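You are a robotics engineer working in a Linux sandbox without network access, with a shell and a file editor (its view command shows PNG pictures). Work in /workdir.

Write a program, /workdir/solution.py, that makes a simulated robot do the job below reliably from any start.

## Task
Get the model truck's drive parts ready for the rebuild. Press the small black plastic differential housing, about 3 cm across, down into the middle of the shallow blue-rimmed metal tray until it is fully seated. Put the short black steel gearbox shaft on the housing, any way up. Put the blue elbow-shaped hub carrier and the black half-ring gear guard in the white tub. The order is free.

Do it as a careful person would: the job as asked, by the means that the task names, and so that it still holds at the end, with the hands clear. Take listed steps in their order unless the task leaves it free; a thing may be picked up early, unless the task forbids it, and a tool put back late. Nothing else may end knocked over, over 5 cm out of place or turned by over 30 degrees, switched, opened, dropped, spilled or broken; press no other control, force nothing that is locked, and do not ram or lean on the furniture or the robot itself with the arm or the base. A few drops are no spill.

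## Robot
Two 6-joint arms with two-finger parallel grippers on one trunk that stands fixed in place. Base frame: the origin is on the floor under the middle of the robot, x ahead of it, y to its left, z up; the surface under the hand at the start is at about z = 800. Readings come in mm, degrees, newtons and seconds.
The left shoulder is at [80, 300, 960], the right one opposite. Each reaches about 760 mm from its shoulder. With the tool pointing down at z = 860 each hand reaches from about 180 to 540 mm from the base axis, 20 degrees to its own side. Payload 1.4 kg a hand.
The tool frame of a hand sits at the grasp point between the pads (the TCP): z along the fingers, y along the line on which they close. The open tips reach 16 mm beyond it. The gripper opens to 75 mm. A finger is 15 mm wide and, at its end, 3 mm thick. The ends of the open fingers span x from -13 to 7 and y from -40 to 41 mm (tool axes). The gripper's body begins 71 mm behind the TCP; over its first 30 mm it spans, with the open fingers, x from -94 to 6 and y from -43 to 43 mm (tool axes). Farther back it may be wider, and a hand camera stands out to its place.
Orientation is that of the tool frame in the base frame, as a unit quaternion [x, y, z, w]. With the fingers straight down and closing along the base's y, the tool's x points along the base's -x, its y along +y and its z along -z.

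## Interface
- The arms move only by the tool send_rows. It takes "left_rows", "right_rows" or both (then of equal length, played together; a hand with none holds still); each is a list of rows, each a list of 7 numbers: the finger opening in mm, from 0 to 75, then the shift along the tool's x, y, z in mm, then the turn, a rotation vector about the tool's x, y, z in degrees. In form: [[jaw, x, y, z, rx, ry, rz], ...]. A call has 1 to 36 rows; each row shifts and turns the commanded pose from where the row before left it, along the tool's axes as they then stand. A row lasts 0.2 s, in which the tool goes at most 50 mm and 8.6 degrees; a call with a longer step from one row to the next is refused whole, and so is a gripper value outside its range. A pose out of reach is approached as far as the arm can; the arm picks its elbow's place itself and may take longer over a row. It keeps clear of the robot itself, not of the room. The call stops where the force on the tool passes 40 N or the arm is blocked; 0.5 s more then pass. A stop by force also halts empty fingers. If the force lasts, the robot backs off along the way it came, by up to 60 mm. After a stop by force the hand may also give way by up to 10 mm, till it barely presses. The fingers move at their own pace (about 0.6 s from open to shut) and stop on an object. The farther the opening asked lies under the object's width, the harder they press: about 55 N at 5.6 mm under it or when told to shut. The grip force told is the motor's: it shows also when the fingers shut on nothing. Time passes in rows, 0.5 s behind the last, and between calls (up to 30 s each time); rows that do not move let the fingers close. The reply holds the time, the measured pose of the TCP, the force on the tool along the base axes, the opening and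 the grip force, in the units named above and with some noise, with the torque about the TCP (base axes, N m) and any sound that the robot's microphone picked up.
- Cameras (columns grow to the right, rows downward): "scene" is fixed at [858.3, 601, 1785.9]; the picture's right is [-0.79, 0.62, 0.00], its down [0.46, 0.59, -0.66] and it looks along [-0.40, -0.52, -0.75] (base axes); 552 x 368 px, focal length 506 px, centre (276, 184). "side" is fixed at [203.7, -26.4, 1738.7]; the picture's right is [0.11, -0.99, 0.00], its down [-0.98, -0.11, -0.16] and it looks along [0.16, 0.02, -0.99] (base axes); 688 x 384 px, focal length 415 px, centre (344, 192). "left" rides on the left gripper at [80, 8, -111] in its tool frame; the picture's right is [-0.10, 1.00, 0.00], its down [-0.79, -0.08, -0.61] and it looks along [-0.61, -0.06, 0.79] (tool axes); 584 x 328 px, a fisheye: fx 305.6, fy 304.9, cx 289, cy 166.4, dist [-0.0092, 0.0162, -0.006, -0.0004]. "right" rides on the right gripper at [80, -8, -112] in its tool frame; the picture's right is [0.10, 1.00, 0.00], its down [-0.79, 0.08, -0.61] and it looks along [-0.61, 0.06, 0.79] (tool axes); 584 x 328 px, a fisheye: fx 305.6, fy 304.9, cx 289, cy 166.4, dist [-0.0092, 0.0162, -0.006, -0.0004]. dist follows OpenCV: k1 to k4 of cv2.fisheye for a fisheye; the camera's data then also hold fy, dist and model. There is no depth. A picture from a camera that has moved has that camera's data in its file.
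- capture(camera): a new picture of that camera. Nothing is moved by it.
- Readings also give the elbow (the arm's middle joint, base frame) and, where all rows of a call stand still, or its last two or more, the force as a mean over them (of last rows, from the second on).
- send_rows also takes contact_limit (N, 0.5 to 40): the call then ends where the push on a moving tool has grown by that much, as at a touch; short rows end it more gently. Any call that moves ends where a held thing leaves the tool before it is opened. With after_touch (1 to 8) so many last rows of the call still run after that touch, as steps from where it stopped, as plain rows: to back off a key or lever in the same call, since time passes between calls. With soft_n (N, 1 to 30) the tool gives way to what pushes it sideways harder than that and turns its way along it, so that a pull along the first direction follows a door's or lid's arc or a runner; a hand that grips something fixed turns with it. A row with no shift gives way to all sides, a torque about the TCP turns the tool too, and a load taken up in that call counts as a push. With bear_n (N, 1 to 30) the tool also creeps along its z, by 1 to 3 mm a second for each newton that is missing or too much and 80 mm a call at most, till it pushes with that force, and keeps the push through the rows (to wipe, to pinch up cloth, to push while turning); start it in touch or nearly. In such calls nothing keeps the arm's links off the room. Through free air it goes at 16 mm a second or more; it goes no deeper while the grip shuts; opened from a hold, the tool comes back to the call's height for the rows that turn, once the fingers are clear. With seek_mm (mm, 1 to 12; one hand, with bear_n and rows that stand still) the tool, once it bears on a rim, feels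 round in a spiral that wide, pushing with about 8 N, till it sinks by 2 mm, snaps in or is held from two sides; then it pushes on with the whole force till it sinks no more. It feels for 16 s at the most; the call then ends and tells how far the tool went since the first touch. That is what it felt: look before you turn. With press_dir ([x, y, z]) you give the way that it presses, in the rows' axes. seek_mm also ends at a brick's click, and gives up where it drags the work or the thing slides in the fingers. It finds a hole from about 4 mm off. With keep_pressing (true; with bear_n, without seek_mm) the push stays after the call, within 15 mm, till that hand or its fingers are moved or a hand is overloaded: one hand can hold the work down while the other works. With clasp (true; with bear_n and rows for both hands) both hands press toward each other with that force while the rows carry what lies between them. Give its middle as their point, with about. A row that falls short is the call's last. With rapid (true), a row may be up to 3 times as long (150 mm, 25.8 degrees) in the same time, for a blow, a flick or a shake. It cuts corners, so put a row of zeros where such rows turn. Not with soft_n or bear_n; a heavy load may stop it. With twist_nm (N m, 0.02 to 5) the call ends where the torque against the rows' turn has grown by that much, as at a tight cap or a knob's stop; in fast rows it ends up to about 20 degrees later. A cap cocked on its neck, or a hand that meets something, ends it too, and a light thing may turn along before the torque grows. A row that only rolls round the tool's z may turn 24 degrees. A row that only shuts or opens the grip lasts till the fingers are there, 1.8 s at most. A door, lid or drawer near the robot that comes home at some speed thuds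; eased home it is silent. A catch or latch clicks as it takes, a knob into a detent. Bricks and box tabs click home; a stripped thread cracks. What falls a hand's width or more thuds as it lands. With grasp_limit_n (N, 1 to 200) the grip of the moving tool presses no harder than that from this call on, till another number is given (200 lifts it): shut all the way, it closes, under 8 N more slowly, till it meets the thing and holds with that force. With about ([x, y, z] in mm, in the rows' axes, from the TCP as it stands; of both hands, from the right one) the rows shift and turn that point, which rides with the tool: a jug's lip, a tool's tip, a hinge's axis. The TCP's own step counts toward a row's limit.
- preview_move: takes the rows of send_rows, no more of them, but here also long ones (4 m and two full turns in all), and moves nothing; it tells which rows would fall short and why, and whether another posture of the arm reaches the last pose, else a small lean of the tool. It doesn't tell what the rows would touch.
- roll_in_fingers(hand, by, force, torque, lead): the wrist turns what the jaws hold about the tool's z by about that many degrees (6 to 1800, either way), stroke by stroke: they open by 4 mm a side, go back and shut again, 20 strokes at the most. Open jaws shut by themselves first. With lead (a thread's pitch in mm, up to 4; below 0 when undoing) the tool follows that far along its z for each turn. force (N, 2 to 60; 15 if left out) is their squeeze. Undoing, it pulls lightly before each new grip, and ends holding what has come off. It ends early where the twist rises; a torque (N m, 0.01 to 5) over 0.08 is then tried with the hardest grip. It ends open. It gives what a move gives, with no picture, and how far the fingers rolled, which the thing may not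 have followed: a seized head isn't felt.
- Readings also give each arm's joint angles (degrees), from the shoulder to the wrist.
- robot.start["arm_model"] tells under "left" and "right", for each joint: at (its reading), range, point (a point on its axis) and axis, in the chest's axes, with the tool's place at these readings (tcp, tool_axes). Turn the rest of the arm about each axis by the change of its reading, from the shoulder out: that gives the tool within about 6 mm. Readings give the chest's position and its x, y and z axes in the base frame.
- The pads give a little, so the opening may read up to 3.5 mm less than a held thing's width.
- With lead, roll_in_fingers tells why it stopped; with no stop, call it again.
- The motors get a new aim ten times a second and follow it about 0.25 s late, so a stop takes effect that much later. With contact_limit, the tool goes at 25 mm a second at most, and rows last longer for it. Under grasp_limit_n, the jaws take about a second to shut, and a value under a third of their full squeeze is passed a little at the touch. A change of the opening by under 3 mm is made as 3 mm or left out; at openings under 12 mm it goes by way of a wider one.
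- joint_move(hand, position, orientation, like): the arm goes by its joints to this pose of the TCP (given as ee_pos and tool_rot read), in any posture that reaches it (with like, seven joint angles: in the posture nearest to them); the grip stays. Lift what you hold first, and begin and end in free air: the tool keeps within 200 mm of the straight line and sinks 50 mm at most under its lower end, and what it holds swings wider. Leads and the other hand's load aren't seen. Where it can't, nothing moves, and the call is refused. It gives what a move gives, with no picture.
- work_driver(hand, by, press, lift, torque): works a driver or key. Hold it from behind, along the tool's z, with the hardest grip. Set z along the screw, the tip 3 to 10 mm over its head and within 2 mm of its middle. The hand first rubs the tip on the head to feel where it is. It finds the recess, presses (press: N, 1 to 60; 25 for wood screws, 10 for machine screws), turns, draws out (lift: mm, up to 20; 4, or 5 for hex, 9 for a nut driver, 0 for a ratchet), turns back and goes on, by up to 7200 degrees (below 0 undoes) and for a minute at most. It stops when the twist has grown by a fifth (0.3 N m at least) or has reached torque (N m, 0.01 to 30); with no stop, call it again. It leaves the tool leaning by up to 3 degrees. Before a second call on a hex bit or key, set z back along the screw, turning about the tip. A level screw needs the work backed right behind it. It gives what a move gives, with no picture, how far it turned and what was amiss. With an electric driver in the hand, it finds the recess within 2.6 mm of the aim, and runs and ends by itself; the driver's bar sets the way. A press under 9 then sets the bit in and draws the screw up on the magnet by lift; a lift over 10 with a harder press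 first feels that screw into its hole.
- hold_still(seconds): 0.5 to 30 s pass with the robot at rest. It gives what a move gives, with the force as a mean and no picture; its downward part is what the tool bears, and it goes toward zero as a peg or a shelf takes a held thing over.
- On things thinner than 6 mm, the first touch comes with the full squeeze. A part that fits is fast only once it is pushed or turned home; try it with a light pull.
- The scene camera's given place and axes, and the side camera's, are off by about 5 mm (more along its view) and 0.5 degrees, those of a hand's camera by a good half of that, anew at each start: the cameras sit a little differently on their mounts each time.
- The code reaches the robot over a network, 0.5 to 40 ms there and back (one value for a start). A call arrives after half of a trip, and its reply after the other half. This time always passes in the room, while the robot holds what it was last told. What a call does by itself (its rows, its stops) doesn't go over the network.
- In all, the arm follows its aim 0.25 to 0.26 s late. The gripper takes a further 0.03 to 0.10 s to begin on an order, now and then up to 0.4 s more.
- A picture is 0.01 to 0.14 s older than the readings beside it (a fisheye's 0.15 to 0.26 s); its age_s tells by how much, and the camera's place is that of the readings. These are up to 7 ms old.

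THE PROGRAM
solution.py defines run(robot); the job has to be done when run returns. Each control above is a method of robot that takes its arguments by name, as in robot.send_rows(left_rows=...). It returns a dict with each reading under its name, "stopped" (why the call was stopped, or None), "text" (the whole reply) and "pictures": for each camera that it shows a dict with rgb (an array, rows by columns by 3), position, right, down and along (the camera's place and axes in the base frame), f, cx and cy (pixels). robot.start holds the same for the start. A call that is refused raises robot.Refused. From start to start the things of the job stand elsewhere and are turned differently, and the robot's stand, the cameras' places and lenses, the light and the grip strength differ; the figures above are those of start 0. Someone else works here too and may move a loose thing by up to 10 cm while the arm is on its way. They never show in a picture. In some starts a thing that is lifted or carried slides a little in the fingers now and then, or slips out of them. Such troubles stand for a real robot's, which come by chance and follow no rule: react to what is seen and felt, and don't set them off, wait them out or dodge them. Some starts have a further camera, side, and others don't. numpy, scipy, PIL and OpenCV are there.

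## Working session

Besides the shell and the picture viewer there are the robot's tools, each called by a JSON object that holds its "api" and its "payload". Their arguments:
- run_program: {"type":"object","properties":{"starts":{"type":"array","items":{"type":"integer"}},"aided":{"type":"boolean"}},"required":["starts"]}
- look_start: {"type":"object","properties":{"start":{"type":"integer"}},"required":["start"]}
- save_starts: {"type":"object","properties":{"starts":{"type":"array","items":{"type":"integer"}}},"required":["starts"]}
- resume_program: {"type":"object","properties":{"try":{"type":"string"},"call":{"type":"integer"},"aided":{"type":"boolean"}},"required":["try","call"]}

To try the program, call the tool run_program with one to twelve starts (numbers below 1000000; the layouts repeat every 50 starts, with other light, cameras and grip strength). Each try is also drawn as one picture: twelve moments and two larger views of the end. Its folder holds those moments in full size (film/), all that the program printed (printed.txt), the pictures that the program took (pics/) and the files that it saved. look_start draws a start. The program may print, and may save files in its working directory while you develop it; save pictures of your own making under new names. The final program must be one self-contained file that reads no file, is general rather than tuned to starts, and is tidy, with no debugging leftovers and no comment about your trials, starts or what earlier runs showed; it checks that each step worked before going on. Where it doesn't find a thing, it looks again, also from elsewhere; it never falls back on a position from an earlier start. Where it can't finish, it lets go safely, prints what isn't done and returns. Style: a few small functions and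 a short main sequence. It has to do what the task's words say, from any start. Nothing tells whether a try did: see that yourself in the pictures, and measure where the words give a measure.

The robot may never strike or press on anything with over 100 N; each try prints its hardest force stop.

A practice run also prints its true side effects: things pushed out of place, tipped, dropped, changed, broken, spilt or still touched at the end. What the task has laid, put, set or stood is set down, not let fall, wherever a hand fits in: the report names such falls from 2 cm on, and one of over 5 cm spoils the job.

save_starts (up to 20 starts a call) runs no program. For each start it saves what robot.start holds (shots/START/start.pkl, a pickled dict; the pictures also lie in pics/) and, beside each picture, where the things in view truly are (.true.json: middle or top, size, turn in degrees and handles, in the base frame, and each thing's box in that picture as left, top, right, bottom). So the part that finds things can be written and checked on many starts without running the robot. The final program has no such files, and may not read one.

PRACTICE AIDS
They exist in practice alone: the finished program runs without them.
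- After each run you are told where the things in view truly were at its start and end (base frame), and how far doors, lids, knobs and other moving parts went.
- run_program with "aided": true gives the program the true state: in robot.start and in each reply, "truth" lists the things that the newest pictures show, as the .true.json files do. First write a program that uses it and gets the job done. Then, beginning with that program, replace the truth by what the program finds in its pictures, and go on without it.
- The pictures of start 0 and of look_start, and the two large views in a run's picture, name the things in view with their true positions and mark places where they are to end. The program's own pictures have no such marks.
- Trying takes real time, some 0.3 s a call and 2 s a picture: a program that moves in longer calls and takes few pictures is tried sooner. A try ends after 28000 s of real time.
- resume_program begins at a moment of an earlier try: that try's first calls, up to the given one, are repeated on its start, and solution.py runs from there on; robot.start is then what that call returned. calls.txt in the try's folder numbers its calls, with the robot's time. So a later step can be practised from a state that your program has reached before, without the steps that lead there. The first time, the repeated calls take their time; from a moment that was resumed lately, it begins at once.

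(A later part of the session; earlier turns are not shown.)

{"api": "run_program", "payload": {"starts": [130,131,132,133,134,135,136,137,138,139], "aided": true}}

```text
start 130: the program ran to its end; ended at 852 s after 373 calls; force stops 0; side effects: none; picture: runs/066_start130/film.png
truly, at the start (base frame, mm): differential housing middle [578.0, 88.0, 806.0], turned 75.0 degrees; blue parts tray top [644.0, -8.0, 802.0], turned -35.0 degrees; gearbox shaft middle [523.0, -44.0, 805.0], turned -165.0 degrees; blue hub carrier middle [355.0, 8.0, 808.0], turned 75.0 degrees; screw tub middle [688.0, -134.0, 834.0], turned 75.0 degrees; gear guard middle [691.0, 134.0, 810.0], turned 44.0 degrees; swollen battery pack middle [675.0, -300.0, 815.0], turned -85.0 degrees; front right wheel hub middle [667.0, 409.0, 854.0], turned to 0.0 degrees (shut 0.0, open 360.0); outer pack socket middle [726.0, 308.0, 806.0], turned -16.0 degrees; black battery lead middle [743.0, 386.0, 852.0]; red battery lead middle [749.0, 384.0, 853.0]; 12 mm socket screw middle [662.0, 567.0, 804.0], turned -90.0 degrees; slanted shim middle [775.0, 360.0, 804.0], turned -108.0 degrees; black power lead middle [744.0, 484.0, 873.0]; blue parts tray middle [644.0, -4.0, 806.0], turned -15.0 degrees; red power lead middle [749.0, 477.0, 877.0]
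truly, at the end (base frame, mm): differential housing middle [647.0, -12.0, 808.0], turned -165.0 degrees; blue parts tray top [647.0, -11.0, 802.0], turned -34.0 degrees; gearbox shaft middle [643.0, -12.0, 820.0], turned 30.0 degrees; blue hub carrier middle [691.0, -112.0, 820.0], turned 5.0 degrees; screw tub middle [688.0, -134.0, 834.0], turned 75.0 degrees; gear guard middle [700.0, -144.0, 813.0], turned -80.0 degrees; front right wheel hub middle [667.0, 409.0, 854.0], turned to 0.0 degrees (shut 0.0, open 360.0); swollen battery pack middle [675.0, -300.0, 815.0], turned -85.0 degrees; wire offcut middle [680.0, 265.0, 804.0], turned -90.0 degrees
truly, parts that move: front right wheel hub turns from 0 (shut) to 360 (open) degrees: 0 at the start, 0 to 0 on the way, 0 at the end; front outer door latch turns from 0 (shut) to 90 (open) degrees: 0 at the start, 0 to 0 on the way, 0 at the end; steering wheel turns from -35 (shut) to 35 (open) degrees: -0 at the start, -0 to -0 on the way, -0 at the end; transmitter power switch slides from 0 (shut) to 8 (open) mm: 0 at the start, 0 to 0 on the way, 0 at the end; throttle trigger slides from 0 (shut) to 12 (open) mm: -0 at the start, -0 to -0 on the way, -0 at the end

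start 131: the program ran to its end; ended at 751 s after 323 calls; force stops 0; side effects: none; picture: runs/066_start131/film.png
truly, at the start (base frame, mm): differential housing middle [366.0, 165.0, 806.0], turned 41.0 degrees; blue parts tray top [562.0, 30.0, 802.0], turned 97.0 degrees; gearbox shaft middle [341.0, -36.0, 805.0], turned 0.0 degrees; blue hub carrier middle [481.0, 108.0, 808.0], turned 12.0 degrees; screw tub middle [571.0, -91.0, 834.0], turned -2.0 degrees; gear guard middle [647.0, 86.0, 810.0], turned -179.0 degrees; 8 mm socket screw middle [615.0, 374.0, 804.0], turned -90.0 degrees; swollen battery pack middle [625.0, -250.0, 815.0], turned -85.0 degrees; front right wheel hub middle [617.0, 459.0, 854.0], turned to 0.0 degrees (shut 0.0, open 360.0); wire offcut middle [670.0, 296.0, 804.0], turned -90.0 degrees; outer pack socket middle [676.0, 358.0, 806.0], turned -16.0 degrees; black battery lead middle [693.0, 436.0, 852.0]; blue parts tray middle [559.0, 28.0, 806.0], turned 117.0 degrees; red battery lead middle [699.0, 434.0, 853.0]; wire offcut middle [612.0, 561.0, 804.0], turned -90.0 degrees; slanted shim middle [725.0, 410.0, 804.0], turned -108.0 degrees
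truly, at the end (base frame, mm): differential housing middle [562.0, 29.0, 808.0], turned 65.0 degrees; blue parts tray top [562.0, 31.0, 802.0], turned 98.0 degrees; gearbox shaft middle [567.0, 31.0, 819.0], turned -98.0 degrees; blue hub carrier middle [588.0, -85.0, 812.0], turned 25.0 degrees; screw tub middle [571.0, -91.0, 834.0], turned -2.0 degrees; gear guard middle [549.0, -79.0, 813.0], turned 97.0 degrees; front right wheel hub middle [617.0, 459.0, 854.0], turned to 0.0 degrees (shut 0.0, open 360.0); wire offcut middle [630.0, 315.0, 804.0], turned -90.0 degrees; swollen battery pack middle [625.0, -250.0, 815.0], turned -85.0 degrees; outer pack socket middle [676.0, 358.0, 806.0], turned -16.0 degrees; black battery lead middle [693.0, 436.0, 852.0]; wire offcut middle [670.0, 296.0, 804.0], turned -90.0 degrees; red battery lead middle [699.0, 434.0, 853.0]; black power lead middle [694.0, 534.0, 873.0]; red power lead middle [699.0, 527.0, 877.0]; front outer door latch middle [692.0, 547.0, 869.0], turned to 0.0 degrees (shut 0.0, open 90.0)
truly, parts that move: front right wheel hub turns from 0 (shut) to 360 (open) degrees: 0 at the start, 0 to 0 on the way, 0 at the end; steering wheel turns from -35 (shut) to 35 (open) degrees: -0 at the start, -0 to -0 on the way, -0 at the end; transmitter power switch slides from 0 (shut) to 8 (open) mm: 0 at the start, 0 to 0 on the way, 0 at the end; throttle trigger slides from 0 (shut) to 12 (open) mm: -0 at the start, -0 to -0 on the way, -0 at the end; front outer door latch turns from 0 (shut) to 90 (open) degrees: 0 at the start, 0 to 0 on the way, 0 at the end; outer battery door turns from 0 (shut) to 90 (open) degrees: 90 at the start, 90 to 90 on the way, 90 at the end

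start 132: the program ran to its end; ended at 833 s after 371 calls; force stops 0; side effects: none; picture: runs/066_start132/film.png
truly, at the start (base frame, mm): differential housing middle [468.0, 200.0, 806.0], turned -179.0 degrees; blue parts tray top [526.0, 90.0, 802.0], turned -32.0 degrees; gearbox shaft middle [356.0, -88.0, 805.0], turned -6.0 degrees; blue hub carrier middle [378.0, 81.0, 808.0], turned 65.0 degrees; screw tub middle [520.0, -41.0, 834.0], turned -2.0 degrees; gear guard middle [621.0, 138.0, 810.0], turned -9.0 degrees; swollen battery pack middle [575.0, -250.0, 815.0], turned -85.0 degrees; wire offcut middle [580.0, 315.0, 804.0], turned -90.0 degrees; front right wheel hub middle [567.0, 459.0, 854.0], turned to 0.0 degrees (shut 0.0, open 360.0); wire offcut middle [620.0, 296.0, 804.0], turned -90.0 degrees; outer pack socket middle [626.0, 358.0, 806.0], turned -16.0 degrees; blue parts tray middle [526.0, 94.0, 806.0], turned -12.0 degrees; black battery lead middle [643.0, 436.0, 852.0]; red battery lead middle [649.0, 434.0, 853.0]; slanted shim middle [675.0, 410.0, 804.0], turned -108.0 degrees; open tin of tip tinner middle [695.0, -265.0, 805.0], turned -90.0 degrees
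truly, at the end (base frame, mm): differential housing middle [527.0, 66.0, 808.0], turned 161.0 degrees; blue parts tray top [527.0, 64.0, 802.0], turned -35.0 degrees; gearbox shaft middle [524.0, 68.0, 820.0], turned -114.0 degrees; blue hub carrier middle [531.0, -24.0, 813.0], turned 61.0 degrees; screw tub middle [520.0, -41.0, 834.0], turned -2.0 degrees; gear guard middle [520.0, -57.0, 813.0], turned -70.0 degrees; front right wheel hub middle [567.0, 459.0, 854.0], turned to 0.0 degrees (shut 0.0, open 360.0); 8 mm socket screw middle [565.0, 374.0, 804.0], turned -90.0 degrees; wire offcut middle [580.0, 315.0, 804.0], turned -90.0 degrees; swollen battery pack middle [575.0, -250.0, 815.0], turned -85.0 degrees; outer pack socket middle [626.0, 358.0, 806.0], turned -16.0 degrees; black battery lead middle [643.0, 436.0, 852.0]; wire offcut middle [620.0, 296.0, 804.0], turned -90.0 degrees; red battery lead middle [649.0, 434.0, 853.0]; black power lead middle [644.0, 534.0, 873.0]; red power lead middle [649.0, 527.0, 877.0]
truly, parts that move: front right wheel hub turns from 0 (shut) to 360 (open) degrees: 0 at the start, 0 to 0 on the way, 0 at the end; steering wheel turns from -35 (shut) to 35 (open) degrees: -0 at the start, -0 to -0 on the way, -0 at the end; transmitter power switch slides from 0 (shut) to 8 (open) mm: 0 at the start, 0 to 0 on the way, 0 at the end; throttle trigger slides from 0 (shut) to 12 (open) mm: -0 at the start, -0 to -0 on the way, -0 at the end; outer battery door turns from 0 (shut) to 90 (open) degrees: 90 at the start, 90 to 90 on the way, 90 at the end

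start 133: the program ran to its end; ended at 476 s after 214 calls; force stops 0; side effects: none; picture: runs/066_start133/film.png
truly, at the start (base frame, mm): differential housing middle [429.0, 159.0, 806.0], turned 59.0 degrees; blue parts tray top [640.0, 97.0, 802.0], turned 154.0 degrees; gearbox shaft middle [505.0, 11.0, 805.0], turned 85.0 degrees; blue hub carrier middle [418.0, 49.0, 808.0], turned -158.0 degrees; screw tub middle [626.0, -62.0, 834.0], turned 126.0 degrees; gear guard middle [670.0, 226.0, 810.0], turned -168.0 degrees; swollen battery pack middle [625.0, -250.0, 815.0], turned -85.0 degrees; front right wheel hub middle [617.0, 459.0, 854.0], turned to 0.0 degrees (shut 0.0, open 360.0); outer pack socket middle [676.0, 358.0, 806.0], turned -16.0 degrees; balance plug middle [658.0, 488.0, 847.0], turned -90.0 degrees; black battery lead middle [693.0, 436.0, 852.0]; red battery lead middle [699.0, 434.0, 853.0]; blue parts tray middle [640.0, 94.0, 806.0], turned 174.0 degrees; wire offcut middle [612.0, 561.0, 804.0], turned -90.0 degrees; slanted shim middle [725.0, 410.0, 804.0], turned -108.0 degrees; wide wedge shim middle [731.0, 393.0, 804.0], turned -90.0 degrees
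truly, at the end (base frame, mm): differential housing middle [645.0, 96.0, 808.0], turned 41.0 degrees; blue parts tray top [642.0, 97.0, 802.0], turned 154.0 degrees; gearbox shaft middle [648.0, 96.0, 819.0], turned -123.0 degrees; blue hub carrier middle [641.0, -75.0, 820.0], turned -171.0 degrees; screw tub middle [626.0, -62.0, 834.0], turned 126.0 degrees; gear guard middle [627.0, -43.0, 813.0], turned 125.0 degrees; front right wheel hub middle [617.0, 459.0, 854.0], turned to 0.0 degrees (shut 0.0, open 360.0); 8 mm socket screw middle [615.0, 374.0, 804.0], turned -90.0 degrees; wire offcut middle [630.0, 315.0, 804.0], turned -90.0 degrees; swollen battery pack middle [625.0, -250.0, 815.0], turned -85.0 degrees; balance plug middle [658.0, 488.0, 847.0], turned -90.0 degrees; outer pack socket middle [676.0, 358.0, 806.0], turned -16.0 degrees; black battery lead middle [693.0, 436.0, 852.0]; wire offcut middle [670.0, 296.0, 804.0], turned -90.0 degrees; red battery lead middle [699.0, 434.0, 853.0]; black power lead middle [694.0, 534.0, 873.0]
truly, parts that move: front right wheel hub turns from 0 (shut) to 360 (open) degrees: 0 at the start, 0 to 0 on the way, 0 at the end; steering wheel turns from -35 (shut) to 35 (open) degrees: -0 at the start, -0 to -0 on the way, -0 at the end; transmitter power switch slides from 0 (shut) to 8 (open) mm: 0 at the start, 0 to 0 on the way, 0 at the end; throttle trigger slides from 0 (shut) to 12 (open) mm: -0 at the start, -0 to -0 on the way, -0 at the end; outer battery door turns from 0 (shut) to 90 (open) degrees: 90 at the start, 90 to 90 on the way, 90 at the end

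start 134: the program ran to its end; ended at 484 s after 212 calls; force stops 0; side effects: none; picture: runs/066_start134/film.png
truly, at the start (base frame, mm): differential housing middle [481.0, 165.0, 806.0], turned 93.0 degrees; blue parts tray top [521.0, -2.0, 802.0], turned 112.0 degrees; gearbox shaft middle [425.0, -178.0, 805.0], turned -139.0 degrees; blue hub carrier middle [318.0, -124.0, 808.0], turned 164.0 degrees; screw tub middle [534.0, -141.0, 834.0], turned -67.0 degrees; gear guard middle [585.0, 110.0, 810.0], turned -36.0 degrees; 8 mm socket screw middle [565.0, 324.0, 804.0], turned -90.0 degrees; swollen battery pack middle [575.0, -300.0, 815.0], turned -85.0 degrees; front right wheel hub middle [567.0, 409.0, 854.0], turned to 0.0 degrees (shut 0.0, open 360.0); wire offcut middle [580.0, 265.0, 804.0], turned -90.0 degrees; outer pack socket middle [626.0, 308.0, 806.0], turned -16.0 degrees; wire offcut middle [620.0, 246.0, 804.0], turned -90.0 degrees; black battery lead middle [643.0, 386.0, 852.0]; red battery lead middle [649.0, 384.0, 853.0]; wire offcut middle [562.0, 511.0, 804.0], turned -90.0 degrees; slanted shim middle [675.0, 360.0, 804.0], turned -108.0 degrees
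truly, at the end (base frame, mm): differential housing middle [522.0, -3.0, 808.0], turned 79.0 degrees; blue parts tray top [521.0, -4.0, 802.0], turned 112.0 degrees; gearbox shaft middle [425.0, -178.0, 805.0], turned -139.0 degrees; blue hub carrier middle [452.0, -96.0, 816.0], turned 42.0 degrees; screw tub middle [452.0, -116.0, 834.0], turned -66.0 degrees; gear guard middle [453.0, -136.0, 813.0], turned -104.0 degrees; front right wheel hub middle [567.0, 409.0, 854.0], turned to 0.0 degrees (shut 0.0, open 360.0); 8 mm socket screw middle [565.0, 324.0, 804.0], turned -90.0 degrees; swollen battery pack middle [575.0, -300.0, 815.0], turned -85.0 degrees; wire offcut middle [580.0, 265.0, 804.0], turned -90.0 degrees; black battery lead middle [643.0, 386.0, 852.0]; red battery lead middle [649.0, 384.0, 853.0]; black power lead middle [644.0, 484.0, 873.0]; outer pack socket middle [626.0, 308.0, 806.0], turned -16.0 degrees; red power lead middle [649.0, 477.0, 877.0]; wire offcut middle [620.0, 246.0, 804.0], turned -90.0 degrees
truly, parts that move: front right wheel hub turns from 0 (shut) to 360 (open) degrees: 0 at the start, 0 to 0 on the way, 0 at the end; steering wheel turns from -35 (shut) to 35 (open) degrees: -0 at the start, -0 to -0 on the way, -0 at the end; transmitter power switch slides from 0 (shut) to 8 (open) mm: 0 at the start, 0 to 0 on the way, 0 at the end; throttle trigger slides from 0 (shut) to 12 (open) mm: -0 at the start, -0 to -0 on the way, -0 at the end; outer battery door turns from 0 (shut) to 90 (open) degrees: 90 at the start, 90 to 90 on the way, 90 at the end; front outer door latch turns from 0 (shut) to 90 (open) degrees: 0 at the start, 0 to 0 on the way, 0 at the end

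start 135: the program ran to its end; ended at 441 s after 200 calls; force stops 0; side effects: none; picture: runs/066_start135/film.png
truly, at the start (base frame, mm): differential housing middle [390.0, 109.0, 806.0], turned 103.0 degrees; blue parts tray top [622.0, -1.0, 802.0], turned -171.0 degrees; gearbox shaft middle [365.0, -66.0, 805.0], turned -50.0 degrees; blue hub carrier middle [390.0, 27.0, 808.0], turned 69.0 degrees; screw tub middle [618.0, -188.0, 834.0], turned 62.0 degrees; gear guard middle [653.0, 108.0, 810.0], turned -104.0 degrees; front right wheel hub middle [617.0, 359.0, 854.0], turned to 0.0 degrees (shut 0.0, open 360.0); swollen battery pack middle [625.0, -350.0, 815.0], turned -85.0 degrees; wire offcut middle [630.0, 215.0, 804.0], turned -90.0 degrees; outer pack socket middle [676.0, 258.0, 806.0], turned -16.0 degrees; black battery lead middle [693.0, 336.0, 852.0]; wire offcut middle [670.0, 196.0, 804.0], turned -90.0 degrees; red battery lead middle [699.0, 334.0, 853.0]; 12 mm socket screw middle [612.0, 517.0, 804.0], turned -90.0 degrees; black power lead middle [694.0, 434.0, 873.0]; red power lead middle [699.0, 427.0, 877.0]
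truly, at the end (base frame, mm): differential housing middle [626.0, 1.0, 808.0], turned 72.0 degrees; blue parts tray top [624.0, 0.0, 802.0], turned -171.0 degrees; gearbox shaft middle [630.0, 3.0, 819.0], turned -96.0 degrees; blue hub carrier middle [606.0, -169.0, 812.0], turned 50.0 degrees; screw tub middle [618.0, -188.0, 834.0], turned 62.0 degrees; gear guard middle [636.0, -205.0, 813.0], turned -103.0 degrees; front right wheel hub middle [617.0, 359.0, 854.0], turned to 0.0 degrees (shut 0.0, open 360.0); swollen battery pack middle [625.0, -350.0, 815.0], turned -85.0 degrees; 8 mm socket screw middle [615.0, 274.0, 804.0], turned -90.0 degrees; wire offcut middle [630.0, 215.0, 804.0], turned -90.0 degrees; black power lead middle [694.0, 434.0, 873.0]; outer battery door middle [666.0, 507.0, 818.0], turned to 90.0 degrees (shut 0.0, open 90.0); red power lead middle [699.0, 427.0, 877.0]; black battery lead middle [693.0, 336.0, 852.0]; parts list middle [609.0, 620.0, 803.0], its own corners [[577.0, 651.0, 802.0], [574.0, 593.0, 802.0], [641.0, 589.0, 802.0], [644.0, 647.0, 802.0]], 100% lying open; red battery lead middle [699.0, 334.0, 853.0]
truly, parts that move: front right wheel hub turns from 0 (shut) to 360 (open) degrees: 0 at the start, 0 to 0 on the way, 0 at the end; front outer door latch turns from 0 (shut) to 90 (open) degrees: 0 at the start, 0 to 0 on the way, 0 at the end; steering wheel turns from -35 (shut) to 35 (open) degrees: -0 at the start, -0 to -0 on the way, -0 at the end; outer battery door turns from 0 (shut) to 90 (open) degrees: 90 at the start, 90 to 90 on the way, 90 at the end; transmitter power switch slides from 0 (shut) to 8 (open) mm: 0 at the start, 0 to 0 on the way, 0 at the end; throttle trigger slides from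 0 (shut) to 12 (open) mm: -0 at the start, -0 to -0 on the way, -0 at the end

start 136: the program ran to its end; ended at 408 s after 169 calls; force stops 0; side effects: none; picture: runs/066_start136/film.png
truly, at the start (base frame, mm): differential housing middle [314.0, 72.0, 806.0], turned 145.0 degrees; blue parts tray top [534.0, 55.0, 802.0], turned 116.0 degrees; gearbox shaft middle [298.0, -39.0, 805.0], turned -10.0 degrees; blue hub carrier middle [417.0, 26.0, 808.0], turned -29.0 degrees; screw tub middle [493.0, -81.0, 834.0], turned -106.0 degrees; gear guard middle [461.0, 162.0, 810.0], turned -28.0 degrees; 8 mm socket screw middle [515.0, 324.0, 804.0], turned -90.0 degrees; swollen battery pack middle [525.0, -300.0, 815.0], turned -85.0 degrees; wire offcut middle [530.0, 265.0, 804.0], turned -90.0 degrees; outer pack socket middle [576.0, 308.0, 806.0], turned -16.0 degrees; wire offcut middle [570.0, 246.0, 804.0], turned -90.0 degrees; black battery lead middle [593.0, 386.0, 852.0]; red battery lead middle [599.0, 384.0, 853.0]; slanted shim middle [625.0, 360.0, 804.0], turned -108.0 degrees; wire offcut middle [512.0, 511.0, 804.0], turned -90.0 degrees; wide wedge shim middle [631.0, 343.0, 804.0], turned -90.0 degrees
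truly, at the end (base frame, mm): differential housing middle [536.0, 56.0, 808.0], turned -111.0 degrees; blue parts tray top [535.0, 56.0, 802.0], turned 115.0 degrees; gearbox shaft middle [531.0, 53.0, 819.0], turned 89.0 degrees; blue hub carrier middle [498.0, -64.0, 813.0], turned 4.0 degrees; screw tub middle [493.0, -81.0, 834.0], turned -106.0 degrees; gear guard middle [509.0, -96.0, 813.0], turned -65.0 degrees; 8 mm socket screw middle [515.0, 324.0, 804.0], turned -90.0 degrees; swollen battery pack middle [525.0, -300.0, 815.0], turned -85.0 degrees; wire offcut middle [530.0, 265.0, 804.0], turned -90.0 degrees; black battery lead middle [593.0, 386.0, 852.0]; red battery lead middle [599.0, 384.0, 853.0]; outer pack socket middle [576.0, 308.0, 806.0], turned -16.0 degrees; red power lead middle [607.0, 506.0, 884.0]; black power lead middle [603.0, 516.0, 876.0]; wire offcut middle [570.0, 246.0, 804.0], turned -90.0 degrees; outer battery door middle [566.0, 557.0, 818.0], turned to 90.0 degrees (shut 0.0, open 90.0)
truly, parts that move: front right wheel hub turns from 0 (shut) to 360 (open) degrees: 0 at the start, 0 to 0 on the way, 0 at the end; steering wheel turns from -35 (shut) to 35 (open) degrees: -0 at the start, -0 to -0 on the way, -0 at the end; transmitter power switch slides from 0 (shut) to 8 (open) mm: 0 at the start, 0 to 0 on the way, 0 at the end; throttle trigger slides from 0 (shut) to 12 (open) mm: -0 at the start, -0 to -0 on the way, -0 at the end; outer battery door turns from 0 (shut) to 90 (open) degrees: 90 at the start, 90 to 90 on the way, 90 at the end

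start 137: the program ran to its end; ended at 575 s after 269 calls; force stops 0; side effects: none; picture: runs/066_start137/film.png
truly, at the start (base frame, mm): differential housing middle [514.0, 146.0, 806.0], turned -119.0 degrees; blue parts tray top [662.0, 65.0, 802.0], turned -177.0 degrees; gearbox shaft middle [438.0, -127.0, 805.0], turned -59.0 degrees; blue hub carrier middle [388.0, 87.0, 808.0], turned -11.0 degrees; screw tub middle [564.0, -70.0, 834.0], turned 79.0 degrees; gear guard middle [664.0, 145.0, 810.0], turned -15.0 degrees; swollen battery pack middle [625.0, -250.0, 815.0], turned -85.0 degrees; front right wheel hub middle [617.0, 459.0, 854.0], turned to 0.0 degrees (shut 0.0, open 360.0); outer pack socket middle [676.0, 358.0, 806.0], turned -16.0 degrees; balance plug middle [658.0, 488.0, 847.0], turned -90.0 degrees; black battery lead middle [693.0, 436.0, 852.0]; red battery lead middle [699.0, 434.0, 853.0]; wire offcut middle [612.0, 561.0, 804.0], turned -90.0 degrees; slanted shim middle [725.0, 410.0, 804.0], turned -108.0 degrees; wide wedge shim middle [731.0, 393.0, 804.0], turned -90.0 degrees; open tin of tip tinner middle [745.0, -265.0, 805.0], turned -90.0 degrees
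truly, at the end (base frame, mm): differential housing middle [672.0, 62.0, 808.0], turned -153.0 degrees; blue parts tray top [669.0, 64.0, 802.0], turned -178.0 degrees; gearbox shaft middle [667.0, 63.0, 820.0], turned 42.0 degrees; blue hub carrier middle [575.0, -79.0, 814.0], turned -52.0 degrees; screw tub middle [563.0, -77.0, 834.0], turned 80.0 degrees; gear guard middle [547.0, -94.0, 813.0], turned -62.0 degrees; front right wheel hub middle [617.0, 459.0, 854.0], turned to 0.0 degrees (shut 0.0, open 360.0); wire offcut middle [630.0, 315.0, 804.0], turned -90.0 degrees; swollen battery pack middle [625.0, -250.0, 815.0], turned -85.0 degrees; outer pack socket middle [676.0, 358.0, 806.0], turned -16.0 degrees; black battery lead middle [693.0, 436.0, 852.0]; wire offcut middle [670.0, 296.0, 804.0], turned -90.0 degrees; red battery lead middle [699.0, 434.0, 853.0]; black power lead middle [694.0, 534.0, 873.0]; red power lead middle [699.0, 527.0, 877.0]; front outer door latch middle [692.0, 547.0, 869.0], turned to 0.0 degrees (shut 0.0, open 90.0)
truly, parts that move: front right wheel hub turns from 0 (shut) to 360 (open) degrees: 0 at the start, 0 to 0 on the way, 0 at the end; steering wheel turns from -35 (shut) to 35 (open) degrees: -0 at the start, -0 to -0 on the way, -0 at the end; transmitter power switch slides from 0 (shut) to 8 (open) mm: 0 at the start, 0 to 0 on the way, 0 at the end; throttle trigger slides from 0 (shut) to 12 (open) mm: -0 at the start, -0 to -0 on the way, -0 at the end; front outer door latch turns from 0 (shut) to 90 (open) degrees: 0 at the start, 0 to 0 on the way, 0 at the end

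start 138: the program ran to its end; ended at 440 s after 193 calls; force stops 0; side effects: none; picture: runs/066_start138/film.png
truly, at the start (base frame, mm): differential housing middle [402.0, 193.0, 806.0], turned 22.0 degrees; blue parts tray top [556.0, 4.0, 802.0], turned -71.0 degrees; gearbox shaft middle [336.0, -75.0, 805.0], turned 166.0 degrees; blue hub carrier middle [342.0, 133.0, 808.0], turned -120.0 degrees; screw tub middle [480.0, -150.0, 834.0], turned -90.0 degrees; gear guard middle [464.0, 111.0, 810.0], turned 107.0 degrees; swollen battery pack middle [525.0, -300.0, 815.0], turned -85.0 degrees; 8 mm socket screw middle [515.0, 324.0, 804.0], turned -90.0 degrees; wire offcut middle [530.0, 265.0, 804.0], turned -90.0 degrees; front right wheel hub middle [517.0, 409.0, 854.0], turned to 0.0 degrees (shut 0.0, open 360.0); outer pack socket middle [576.0, 308.0, 806.0], turned -16.0 degrees; wire offcut middle [570.0, 246.0, 804.0], turned -90.0 degrees; black battery lead middle [593.0, 386.0, 852.0]; red battery lead middle [599.0, 384.0, 853.0]; slanted shim middle [625.0, 360.0, 804.0], turned -108.0 degrees; wire offcut middle [512.0, 511.0, 804.0], turned -90.0 degrees
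truly, at the end (base frame, mm): differential housing middle [558.0, 4.0, 808.0], turned 69.0 degrees; blue parts tray top [557.0, 4.0, 802.0], turned -71.0 degrees; gearbox shaft middle [562.0, 6.0, 819.0], turned -95.0 degrees; blue hub carrier middle [462.0, -162.0, 813.0], turned -139.0 degrees; screw tub middle [480.0, -150.0, 834.0], turned -90.0 degrees; gear guard middle [479.0, -133.0, 813.0], turned 121.0 degrees; front right wheel hub middle [517.0, 409.0, 854.0], turned to 0.0 degrees (shut 0.0, open 360.0); swollen battery pack middle [525.0, -300.0, 815.0], turned -85.0 degrees; wire offcut middle [530.0, 265.0, 804.0], turned -90.0 degrees; black battery lead middle [593.0, 386.0, 852.0]; red battery lead middle [599.0, 384.0, 853.0]; outer pack socket middle [576.0, 308.0, 806.0], turned -16.0 degrees; wire offcut middle [570.0, 246.0, 804.0], turned -90.0 degrees; outer battery door middle [566.0, 557.0, 818.0], turned to 90.0 degrees (shut 0.0, open 90.0); yellow motor lead middle [595.0, 562.0, 886.0]; slanted shim middle [625.0, 360.0, 804.0], turned -108.0 degrees
truly, parts that move: front right wheel hub turns from 0 (shut) to 360 (open) degrees: 0 at the start, 0 to 0 on the way, 0 at the end; steering wheel turns from -35 (shut) to 35 (open) degrees: -0 at the start, -0 to -0 on the way, -0 at the end; transmitter power switch slides from 0 (shut) to 8 (open) mm: 0 at the start, 0 to 0 on the way, 0 at the end; outer battery door turns from 0 (shut) to 90 (open) degrees: 90 at the start, 90 to 90 on the way, 90 at the end; throttle trigger slides from 0 (shut) to 12 (open) mm: -0 at the start, -0 to -0 on the way, -0 at the end; front outer door latch turns from 0 (shut) to 90 (open) degrees: 0 at the start, 0 to 0 on the way, 0 at the end

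start 139: the program ran to its end; ended at 549 s after 242 calls; force stops 0; side effects: none; picture: runs/066_start139/film.png
truly, at the start (base frame, mm): differential housing middle [368.0, 133.0, 806.0], turned -35.0 degrees; blue parts tray top [547.0, 25.0, 802.0], turned -1.0 degrees; gearbox shaft middle [410.0, 42.0, 805.0], turned -21.0 degrees; blue hub carrier middle [327.0, -111.0, 808.0], turned -128.0 degrees; screw tub middle [541.0, -125.0, 834.0], turned -118.0 degrees; gear guard middle [540.0, 171.0, 810.0], turned 161.0 degrees; swollen battery pack middle [575.0, -300.0, 815.0], turned -85.0 degrees; front right wheel hub middle [567.0, 409.0, 854.0], turned to 0.0 degrees (shut 0.0, open 360.0); wire offcut middle [580.0, 265.0, 804.0], turned -90.0 degrees; outer pack socket middle [626.0, 308.0, 806.0], turned -16.0 degrees; wire offcut middle [620.0, 246.0, 804.0], turned -90.0 degrees; black battery lead middle [643.0, 386.0, 852.0]; red battery lead middle [649.0, 384.0, 853.0]; wire offcut middle [562.0, 511.0, 804.0], turned -90.0 degrees; slanted shim middle [675.0, 360.0, 804.0], turned -108.0 degrees; wide wedge shim middle [681.0, 343.0, 804.0], turned -90.0 degrees
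truly, at the end (base frame, mm): differential housing middle [553.0, 26.0, 808.0], turned -27.0 degrees; blue parts tray top [551.0, 27.0, 802.0], turned 0.0 degrees; gearbox shaft middle [552.0, 23.0, 819.0], turned 162.0 degrees; blue hub carrier middle [560.0, -129.0, 812.0], turned 158.0 degrees; screw tub middle [541.0, -125.0, 834.0], turned -118.0 degrees; gear guard middle [524.0, -116.0, 813.0], turned 107.0 degrees; 8 mm socket screw middle [565.0, 324.0, 804.0], turned -90.0 degrees; swollen battery pack middle [575.0, -300.0, 815.0], turned -85.0 degrees; wire offcut middle [580.0, 265.0, 804.0], turned -90.0 degrees; black battery lead middle [643.0, 386.0, 852.0]; red battery lead middle [649.0, 384.0, 853.0]; black power lead middle [644.0, 484.0, 873.0]; red power lead middle [649.0, 477.0, 877.0]; outer pack socket middle [626.0, 308.0, 806.0], turned -16.0 degrees; front outer door latch middle [642.0, 497.0, 869.0], turned to 0.0 degrees (shut 0.0, open 90.0); outer battery door middle [616.0, 557.0, 818.0], turned to 90.0 degrees (shut 0.0, open 90.0)
truly, parts that move: front right wheel hub turns from 0 (shut) to 360 (open) degrees: 0 at the start, 0 to 0 on the way, 0 at the end; steering wheel turns from -35 (shut) to 35 (open) degrees: -0 at the start, -0 to -0 on the way, -0 at the end; transmitter power switch slides from 0 (shut) to 8 (open) mm: 0 at the start, 0 to 0 on the way, 0 at the end; front outer door latch turns from 0 (shut) to 90 (open) degrees: 0 at the start, 0 to 0 on the way, 0 at the end; outer battery door turns from 0 (shut) to 90 (open) degrees: 90 at the start, 90 to 90 on the way, 90 at the end; throttle trigger slides from 0 (shut) to 12 (open) mm: -0 at the start, -0 to -0 on the way, -0 at the end
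```

```bash
cd /workdir; python dev/brief.py 066 | cut -c1-330; cut -c1-220 runs/066_start134/trace.txt | grep -v "refit\| land"
```

```text
066_start130: | b32>b75 g | b108>b37 g | b115>b34 c | b42 <right arm: the housing has slipped out> RESCUE | b30 <missed the housing> RESCUE | b20>b103 h- RESCUE | b96 RESCUE>b72 h- | b77>b36 P7 h(5.0,-0.2,2) | b42>b44 P7 h(0.8,0.6,2) | b32>b84 s- | b94>b39 s(3.4,1.3,13) seat0.30 t852
066_start131: | b39>b94 g | b68>b40 g | b39>b59 c | b121 <left arm: the housing has shifted in the fingers> <left arm: the housing has slipped out> RESCUE | b87>b99 h- RESCUE | b101 <right arm: the housing has shifted in the fingers> <right arm: the housing has slipped out> RESCUE BAD(c215 housing 0.49) <the housing is not where
066_start132: | b46>b41 g | b70>b42 c BAD(c109 housing 1.31) <the housing is not where it was> | b94>b42 P15 h(1.4,-0.3,2) | b65>b42 s(2.4,0.7,1) seat-0.14 RESCUE | b68 <missed the shaft> RESCUE BAD(c232 shaft 1.00) BAD(c234 shaft 1.00) BAD(c236 shaft 1.00) | b9 <missed the shaft> BAD(c271 shaft 1.00) BAD(c273 shaft 1.00) BAD(c2
066_start133: | b47>b97 g | b102>b37 g | b89>b40 c | b111>b37 P7 h(-2.7,0.9,2) | b44>b86 s- | b99>b26 s(3.0,-0.5,11) seat0.41 t475
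066_start134: | b49>b35 g | b102>b71 c | b85>b53 P10 h(-3.4,-3.0,2) | b38>b41 P13 h(0.6,-1.3,2) RESCUE <the shaft cannot be brought to the housing> RESCUE <the shaft cannot be brought to the housing> RESCUE <the shaft cannot be brought to the housing> <The shaft is NOT in its place.> t483
066_start135: BAD(c56 guard 1.34) <the guard is not where it was> | b46>b62 g | b81>b44 g | b70>b39 c | b82>b29 P7 h(-2.1,-0.7,2) | b120 BAD(c182 tray 1.00)>b32 s(4.4,-0.8,3) seat0.48 t441
066_start136: | b102>b40 g | b92>b66 c | b116>b45 P13 h(-0.4,-0.9,2) | b93>b35 s(5.8,-0.0,10) seat0.35 t407
066_start137: | b52>b36 g | b73>b49 c | b95>b35 P7 h(0.9,-2.0,2) | b35>b29 P7 h(1.9,-1.1,2) | b32>b30 P7 h(-4.0,1.1,2) | b83>b80 s- | b95>b38 s(5.0,-0.2,13) seat0.30 t575
066_start138: | b41>b92 g | b29>b77 c | b126>b29 P10 h(0.3,0.9,2) | b66>b76 s- | b78>b33 s(4.5,-0.5,11) seat0.46 t439
066_start139: | b54>b70 g | b84>b45 g | b117>b45 c | b108>b38 P10 h(-4.0,-0.1,2) | b41>b35 P10 h(1.0,0.0,2) | b55>b80 s- | b78>b27 s(2.4,-2.6,11) seat0.38 t548
c50 p23 search tub 0.30 None 
c50 p23 search shaft 0.30 None 
c50 p23 search tub 0.30 None 
c50 p23 search shaft 0.23 [ 425.6 -178.5  800.   519.8] err [ 0.8  0.2 -0.   0.8] tilt 0
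c54 p25 search tub 0.30 None 
c59 p27 search tub 0.08 [ 455.8 -115.3  800.    -0. ] err [ 3.8  0.7 -0.   0. ] tilt 0
c59 p27 survey tray [-0.1  0.9] carrier [-0.8  1. ] guard [-1.6  2.2] housing [-1.9  2. ] shaft [0.7 0.2] tub [3.7 0.5]
c59 p27 PLAN guard 2.6 left [-10.5   6.9  13.  410.    4. ] 27 tub [  0. -18.   6. 260.]
c68 p29  gripped b49 5.1 [ 0.  -2.4] [ 1.3 -2.  -0.3 -5.8] tilt 0
c69 p29  lifted 5.1 [ 2.  -1.2 -4.1 -5.6] tilt 3
c69 p29 PLAN guard 1.9 left [-10.5   6.9  10.6  50.    5.1] 27 tub [  0. -18.   6. 260.]
c76 p31  placed b35 5.1 [ 2.3  0.2 -3.8 -5.2] tilt 3
c79 p31  released guard rel [ 17.8  -6.8   4.  -39. ] tilt 0.0
c86 p33   in tub guard 3048.6387
c86 p33 PLAN carrier 4.8 right [ -7.  13.   8. 270.  24.] 0 tub [ 0. 18. 12. 40.]
c95 p35  gripped b102 25.4 [-0.7 -1.2] [-0.1 -0.5  0.4 -1.2] tilt 0
c96 p35  lifted 25.4 [ 0.1 -0.5 -0.3 -1.2] tilt 0
c96 p35 PLAN carrier 5.0 right [ -7.   13.7   6.8 -90.   25.4] 0 tub [ 0. 18. 12. 40.]
c103 p37  placed b71 25.4 [ 0.  -1.6 -1.4 -0.3] tilt 6
c106 p37  released carrier rel [-18.3   8.1   0.  108. ] tilt 19.0
c113 p39   in tub carrier 2495.8318
c113 p39 PLAN housing 4.6 left [ 4.   1.5  4.5  0.  14.3] 40 tray [  0.   0.   2. 270.]
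c125 p43  gripped b85 14.8 [1.  1.1] [-0.5 -2.9 -0.8  1.6] tilt 1
c126 p43  lifted 13.7 [ 0.2 -1.2 -8.9 -3.2] tilt 17
c126 p43 PLAN housing 3.4 left [ 5.   1.5  5.6  0.  14.8] 40 tray [  0.   0.   2. 270.]
c140 p47  placed b53 13.7 [ 1.2 -1.5 -7.6 -2.2] tilt 17
c142 p47  pressed 10 [-2.8, 2.5, 10.8]
c145 p47  released housing rel [ -3.4  -3.    2.  -88. ] tilt 0.0
c151 p49 PLAN housing 6.5 right [ 4.   1.5  4.5  0.  14.3] 20 tray [  0.   0.   2. 280.]
c164 p53  gripped b38 14.8 [-0.6 -0.4] [ 0.3 -1.5  0.9  2.9] tilt 0
c165 p53  lifted 14.8 [ 0.1 -2.5 -0.7  2.8] tilt 1
c165 p53 PLAN housing 2.2 right [ 3.4  1.5  4.1  0.  14.8] 20 tray [  0.   0.   2. 280.]
c175 p57  placed b41 14.8 [ 1.1 -1.5  0.8  2.5] tilt 1
c177 p57  pressed 13 [-0.1, 0.0, 14.4]
c180 p57  released housing rel [  0.6  -1.3   2.  -78. ] tilt 0.0
c186 p59 PLAN shaft inf left [ 2. -4.  4.  0.  8.] -26 -26
the shaft cannot be brought to the housing
c190 p61 search shaft 0.30 None 
c195 p63 search shaft 0.30 None 
c207 p69 search shaft 0.09 [ 425.3 -178.8  800.   520.5] err [ 0.5 -0.1 -0.   1.5] tilt 0
c207 p69 PLAN shaft inf left [ 2. -4.  4.  0.  8.] -26 -26
the shaft cannot be brought to the housing
c211 p71 search shaft 0.10 [ 426.1 -178.8  800.   160. ] err [ 1.3 -0.1 -0.   1. ] tilt 0
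c211 p71 PLAN shaft inf left [ 2. -4.  4.  0.  8.] -26 -26
the shaft cannot be brought to the housing
The carrier is in its place.
The guard is in its place.
The housing is in its place.
The shaft is NOT in its place.
calls 212 pics 72 t 483.5 real 844
```

```bash
cd /workdir && cut -c1-200 runs/066_start132/trace.txt | sed -n '/PLAN shaft/,$p'
```

```text
c147 p49 PLAN shaft 11.2 left [-8.   0.   5.   0.   8.8] 20 housing [  4.   -0.5  12.5 180. ]
c151 p50  refit shaft s 0.13 err [-1.2  0.4  0.1  1.4] tilt 0
c153 p51  refit shaft s 0.13 err [-1.4  0.3  0.1  1. ] tilt 0
c155 p52  refit shaft s 0.14 err [-1.5  0.4  0.2  0.7] tilt 0
c157 p53  refit shaft s 0.18 err [-1.6  0.4  0.2  0.6] tilt 0
c158 p53  land [ 0.3 -0.8  2.3]
c159 p53  gripped b65 8.5 [0.9 2.1] [ 1.1  1.1 -0.2  0.6] tilt 1
c160 p53  lifted 8.5 [ 0.7  1.3 -0.6 -0.3] tilt 1
c160 p53 PLAN shaft 7.0 left [-7.1  0.   7.1  0.   8.8] 20 housing [  4.   -0.5  12.5 180. ]
c163 p54  refit tray s 0.11 err [-2.1  0.7 -1.1  0.4] tilt 0
c165 p55  refit tray s 0.11 err [-2.1  0.5 -1.1  0.5] tilt 0
c167 p56  refit tray s 0.11 err [-2.2  0.2 -1.3  0.6] tilt 0
c169 p57  refit tray s 0.12 err [-2.1  0.1 -1.3  0.6] tilt 0
c170 p57  land [0.5 0.2 2.3]
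c171 p57  land [ 2.6 -0.7  2.3]
c173 p57  land [-3.   1.1  1.8]
c175 p57  land [ 1.2 -0.2  2.4]
c176 p57  land [ 1.4 -0.1  2.4]
c177 p57  land [ 1.7 -0.4  2.7]
c178 p57  land [ 1.7 -0.4  2.2]
c178 p57  placed b42 8.5 [ 1.2  2.2 -1.4  0. ] tilt 2
c180 p57  released shaft rel [  2.4   0.7   1.  177. ] tilt 45.0
c186 p59  refit tray s 0.14 err [-1.7  1.5 -1.3  0.2] tilt 0
c186 p59  refit tray s 0.11 err [-0.6  0.5 -1.2 -0. ] tilt 0
c186 p59  refit tray s 0.11 err [-1.5  0.6 -1.3 -0.1] tilt 0
c186 p59  refit tray s 0.11 err [-1.3  3.1 -1.2 -0.9] tilt 0
c186 p59  refit tray s 0.11 err [-1.1  3.  -1.2 -0.6] tilt 0
c186 p59  shaft seat -0.14 beside 0.56 [-12.  -4. 135.] true [ -3.9   0.2   3.  -48. ]
c186 p59 PLAN shaft 22.1 left [  2.   4.   4. 180.   8.] 34 20
c190 p60  refit tray s 0.12 err [-2.   0.2 -1.3  0.7] tilt 0
c192 p61  refit tray s 0.12 err [-2.2 -0.2 -1.6  0.5] tilt 0
c194 p62  refit tray s 0.12 err [-2.2 -0.3 -1.6  0.6] tilt 0
c196 p63  refit tray s 0.12 err [-2.1 -0.4 -1.7  0.4] tilt 0
c197 p63  land [ 4.6 -4.5 14. ]
c199 p63  land [ 5.  -4.4 13.4]
c201 p63  land [ 6.8 -4.4 12.5]
c203 p63  land [ 5.  -4.3 12.6]
c205 p63  land [ 5.7 -3.5 12.3]
c207 p63  land [ 6.2 -2.9 12.4]
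c209 p63  land [ 6.2 -2.8 12. ]
c211 p63  land [ 6.5 -2.6 12. ]
c213 p63  land [ 6.2 -1.5 12.1]
c214 p63  gripped b68 0.0 [ 3.  12.5] [  -2.3    4.5    8.7 -169.6] tilt 21
missed the shaft
c221 p65 search shaft 0.09 [544.  107.  800.  635.9] err [  3.5  -1.5   4.  141.9] tilt 128
c226 p67 search shaft 0.10 [542.7 106.9 800.  266.8] err [  2.3  -1.6   4.  132.8] tilt 128
c226 p67 PLAN shaft 35.5 left [  2.   0.   4. 180.   8.] -18 -18
c230 p68  refit shaft s 0.25 err [  0.4  -0.7   4.  107.6] tilt 128
c232 p69  refit shaft s 1.00 err [  0.1  -0.5   4.  104.7] tilt 128
c234 p70  refit shaft s 1.00 err [  0.1  -0.5   4.  104.7] tilt 128
c236 p71  refit shaft s 1.00 err [  0.1  -0.5   4.  104.7] tilt 128
c237 p71  land [-18.7   3.   12.5]
c239 p71  land [-26.8   4.2  10.9]
c241 p71  land [-26.6   3.9  10.2]
c243 p71  land [-27.    3.9   9.7]
c245 p71  land [-25.8   4.1   9.4]
c247 p71  land [-25.1   3.8   9.3]
c249 p71  land [-24.2   5.    8.1]
c251 p71  land [-23.9   4.2   8. ]
c253 p71  land [-23.3   3.4   7.9]
c255 p71  gripped b9 0.0 [-8.3  7.3] [  0.3 -23.3  -5.  -99.8] tilt 129
missed the shaft
c263 p73 search shaft 0.07 [544.2 107.1 800.  636.4] err [  2.7  -0.3   5.  134.4] tilt 129
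c268 p75 search shaft 0.08 [542.5 107.3 800.  264.5] err [  1.   -0.1   5.  122.5] tilt 129
c268 p75 PLAN shaft 23.4 left [-8.   0.   5.   0.   8.8] 49 housing [  4.   -0.5  12.5 180. ]
c271 p76  refit shaft s 1.00 err [  0.8  -0.1   5.  121.3] tilt 129
c273 p77  refit shaft s 1.00 err [  0.8  -0.1   5.  121.3] tilt 129
c275 p78  refit shaft s 1.00 err [  0.8  -0.1   5.  121.3] tilt 129
c277 p79  refit shaft s 1.00 err [  0.8  -0.1   5.  121.3] tilt 129
c278 p79  land [ 1.1 -1.2  0.7]
c280 p79  gripped b35 8.8 [ 1.  -0.9] [   5.7    1.8  -10.  -114.9] tilt 132
c281 p79  lifted 8.8 [   5.6    1.4  -10.1 -115.6] tilt 134
c281 p79 PLAN shaft 15.4 left [-7.   0.   4.1  0.   8.8] 49 housing [  4.   -0.5  12.5 180. ]
c284 p80  refit tray s 0.13 err [-2.5 -1.4 -1.4  2.3] tilt 0
the tray is not where it was
c284 p80 PLAN shaft 8.9 left [-7.   0.   4.1  0.   8.8] 49 None [360.   0. 800. 285.]
c288 p80  land [-0.3 -1.3  3.4]
c289 p80  land [ 0.9 -2.   3.3]
c289 p80  placed b115 8.5 [   7.5    2.1  -13.3 -114.8] tilt 134
c291 p80  released shaft rel [ -0.2 180.9 -12.   55. ] tilt 135.0
c296 p82 search tray 0.11 [525.5  65.3 800.  684.5] err [-0.5  1.3 -0.   0.5] tilt 0
c296 p82 search housing 0.12 [529.6  65.5 800.  479.5] err [-0.4  0.5 -2.   5.5] tilt 0
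c301 p84  refit tray s 0.11 err [-1.6  0.6  0.4  0.8] tilt 0
c301 p84 search housing 0.12 [528.2  65.8 800.  117.1] err [-1.8  0.8 -2.   3.1] tilt 0
c301 p84 PLAN housing 10.9 left [  0.    1.5   4.5 180.   14.3] 20 tray [  0.   0.   2. 130.]
c304 p85  refit tray s 0.11 err [-1.8  1.2  0.2  1.1] tilt 0
c306 p86  refit tray s 0.12 err [-1.9  0.9 -0.1  1. ] tilt 0
c308 p87  refit tray s 0.12 err [-1.8  0.6 -0.3  0.9] tilt 0
c310 p88  refit tray s 0.12 err [-1.9  0.5 -0.5  0.8] tilt 0
c311 p88  land [-1.8  0.5  0.1]
c313 p88  gripped b40 14.2 [-1.3  0.1] [2.1 0.9 0.9 1.3] tilt 0
c314 p88  lifted 14.2 [ 1.1  0.5 -0.2  1.3] tilt 1
c314 p88 PLAN housing 4.0 left [   1.3    1.5    4.6 -180.    14.3] 20 tray [  0.   0.   2. 150.]
c317 p89  refit tray s 0.11 err [-1.6  2.1 -0.6  0.3] tilt 0
c319 p90  refit tray s 0.11 err [-1.5  1.6 -0.7  0.6] tilt 0
c321 p91  refit tray s 0.11 err [-1.4  1.3 -1.   0.3] tilt 0
c323 p92  refit tray s 0.11 err [-1.4  0.9 -1.3  0.4] tilt 0
c324 p92  land [-0.5  0.3  1. ]
c324 p92  placed b40 14.2 [1.2 1.1 0.3 0.7] tilt 1
c326 p92  pressed 15 [-1.0, 1.1, 15.6]
c329 p92  released housing rel [ -1.1   1.6   2.  151. ] tilt 0.0
c335 p94  refit tray s 0.14 err [-1.7  1.4 -1.3 -0.1] tilt 0
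c335 p94  refit housing s 0.33 err [-2.8  0.4 -1.3  3.2] tilt 0
c335 p94 PLAN shaft 10.6 left [-8.   0.   5.   0.   8.8] 20 housing [  4.   -0.5  12.5 180. ]
c339 p95  refit shaft s 0.13 err [ -1.9   1.1  10.1 114.4] tilt 135
c341 p96  refit shaft s 0.14 err [ -2.3   0.8  10.2 114.5] tilt 135
c343 p97  refit shaft s 0.14 err [ -2.3   1.2  10.3 114.5] tilt 135
c345 p98  refit shaft s 0.16 err [ -2.2   1.1  10.2 114.5] tilt 135
c346 p98  land [0.1 0.1 0.6]
c347 p98  gripped b83 8.8 [-0.1  0.6] [   2.8    1.3  -10.2 -115.6] tilt 135
c348 p98  lifted 8.5 [   1.1    0.3  -10.1 -115.5] tilt 135
c348 p98 PLAN shaft 9.0 left [-8.1  0.   5.6  0.   8.8] 20 housing [  4.   -0.5  12.5 180. ]
c351 p99  refit tray s 0.11 err [-1.7  0.6 -1.3  0.7] tilt 0
c353 p100  refit tray s 0.12 err [-1.9  0.4 -1.2  0.4] tilt 0
c355 p101  refit tray s 0.11 err [-2.   0.4 -1.3  0.3] tilt 0
c357 p102  refit tray s 0.11 err [-1.9  0.2 -1.4  0.2] tilt 0
c358 p102  land [-2.  1.  0.]
c360 p102  land [ 3.1 -1.5  6.1]
c362 p102  land [ 0.1 -0.3  1.3]
c362 p102  placed b45 8.5 [   2.3   -0.1   -7.4 -115.8] tilt 135
c364 p102  released shaft rel [ 2.4  2.1  3.  68. ] tilt 135.0
c370 p104  refit tray s 0.14 err [-1.4  1.5 -1.4 -0.1] tilt 0
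c370 p104  refit tray s 0.11 err [-1.4  0.6 -1.3 -0.1] tilt 0
c370 p104  refit tray s 0.11 err [-0.7  0.5 -1.3 -0.1] tilt 0
c370 p104  refit tray s 0.11 err [-1.4  3.3 -1.3 -0.1] tilt 0
c370 p104  refit tray s 0.11 err [-1.3  3.2 -1.4 -0.1] tilt 0
c370 p104  shaft seat 0.32 beside 0.40 [ -4.  14. 150.] true [  -4.3    1.     5.  -141. ]
The carrier is in its place.
The guard is in its place.
The housing is in its place.
The shaft is in its place.
calls 371 pics 105 t 833.4 real 1450
```

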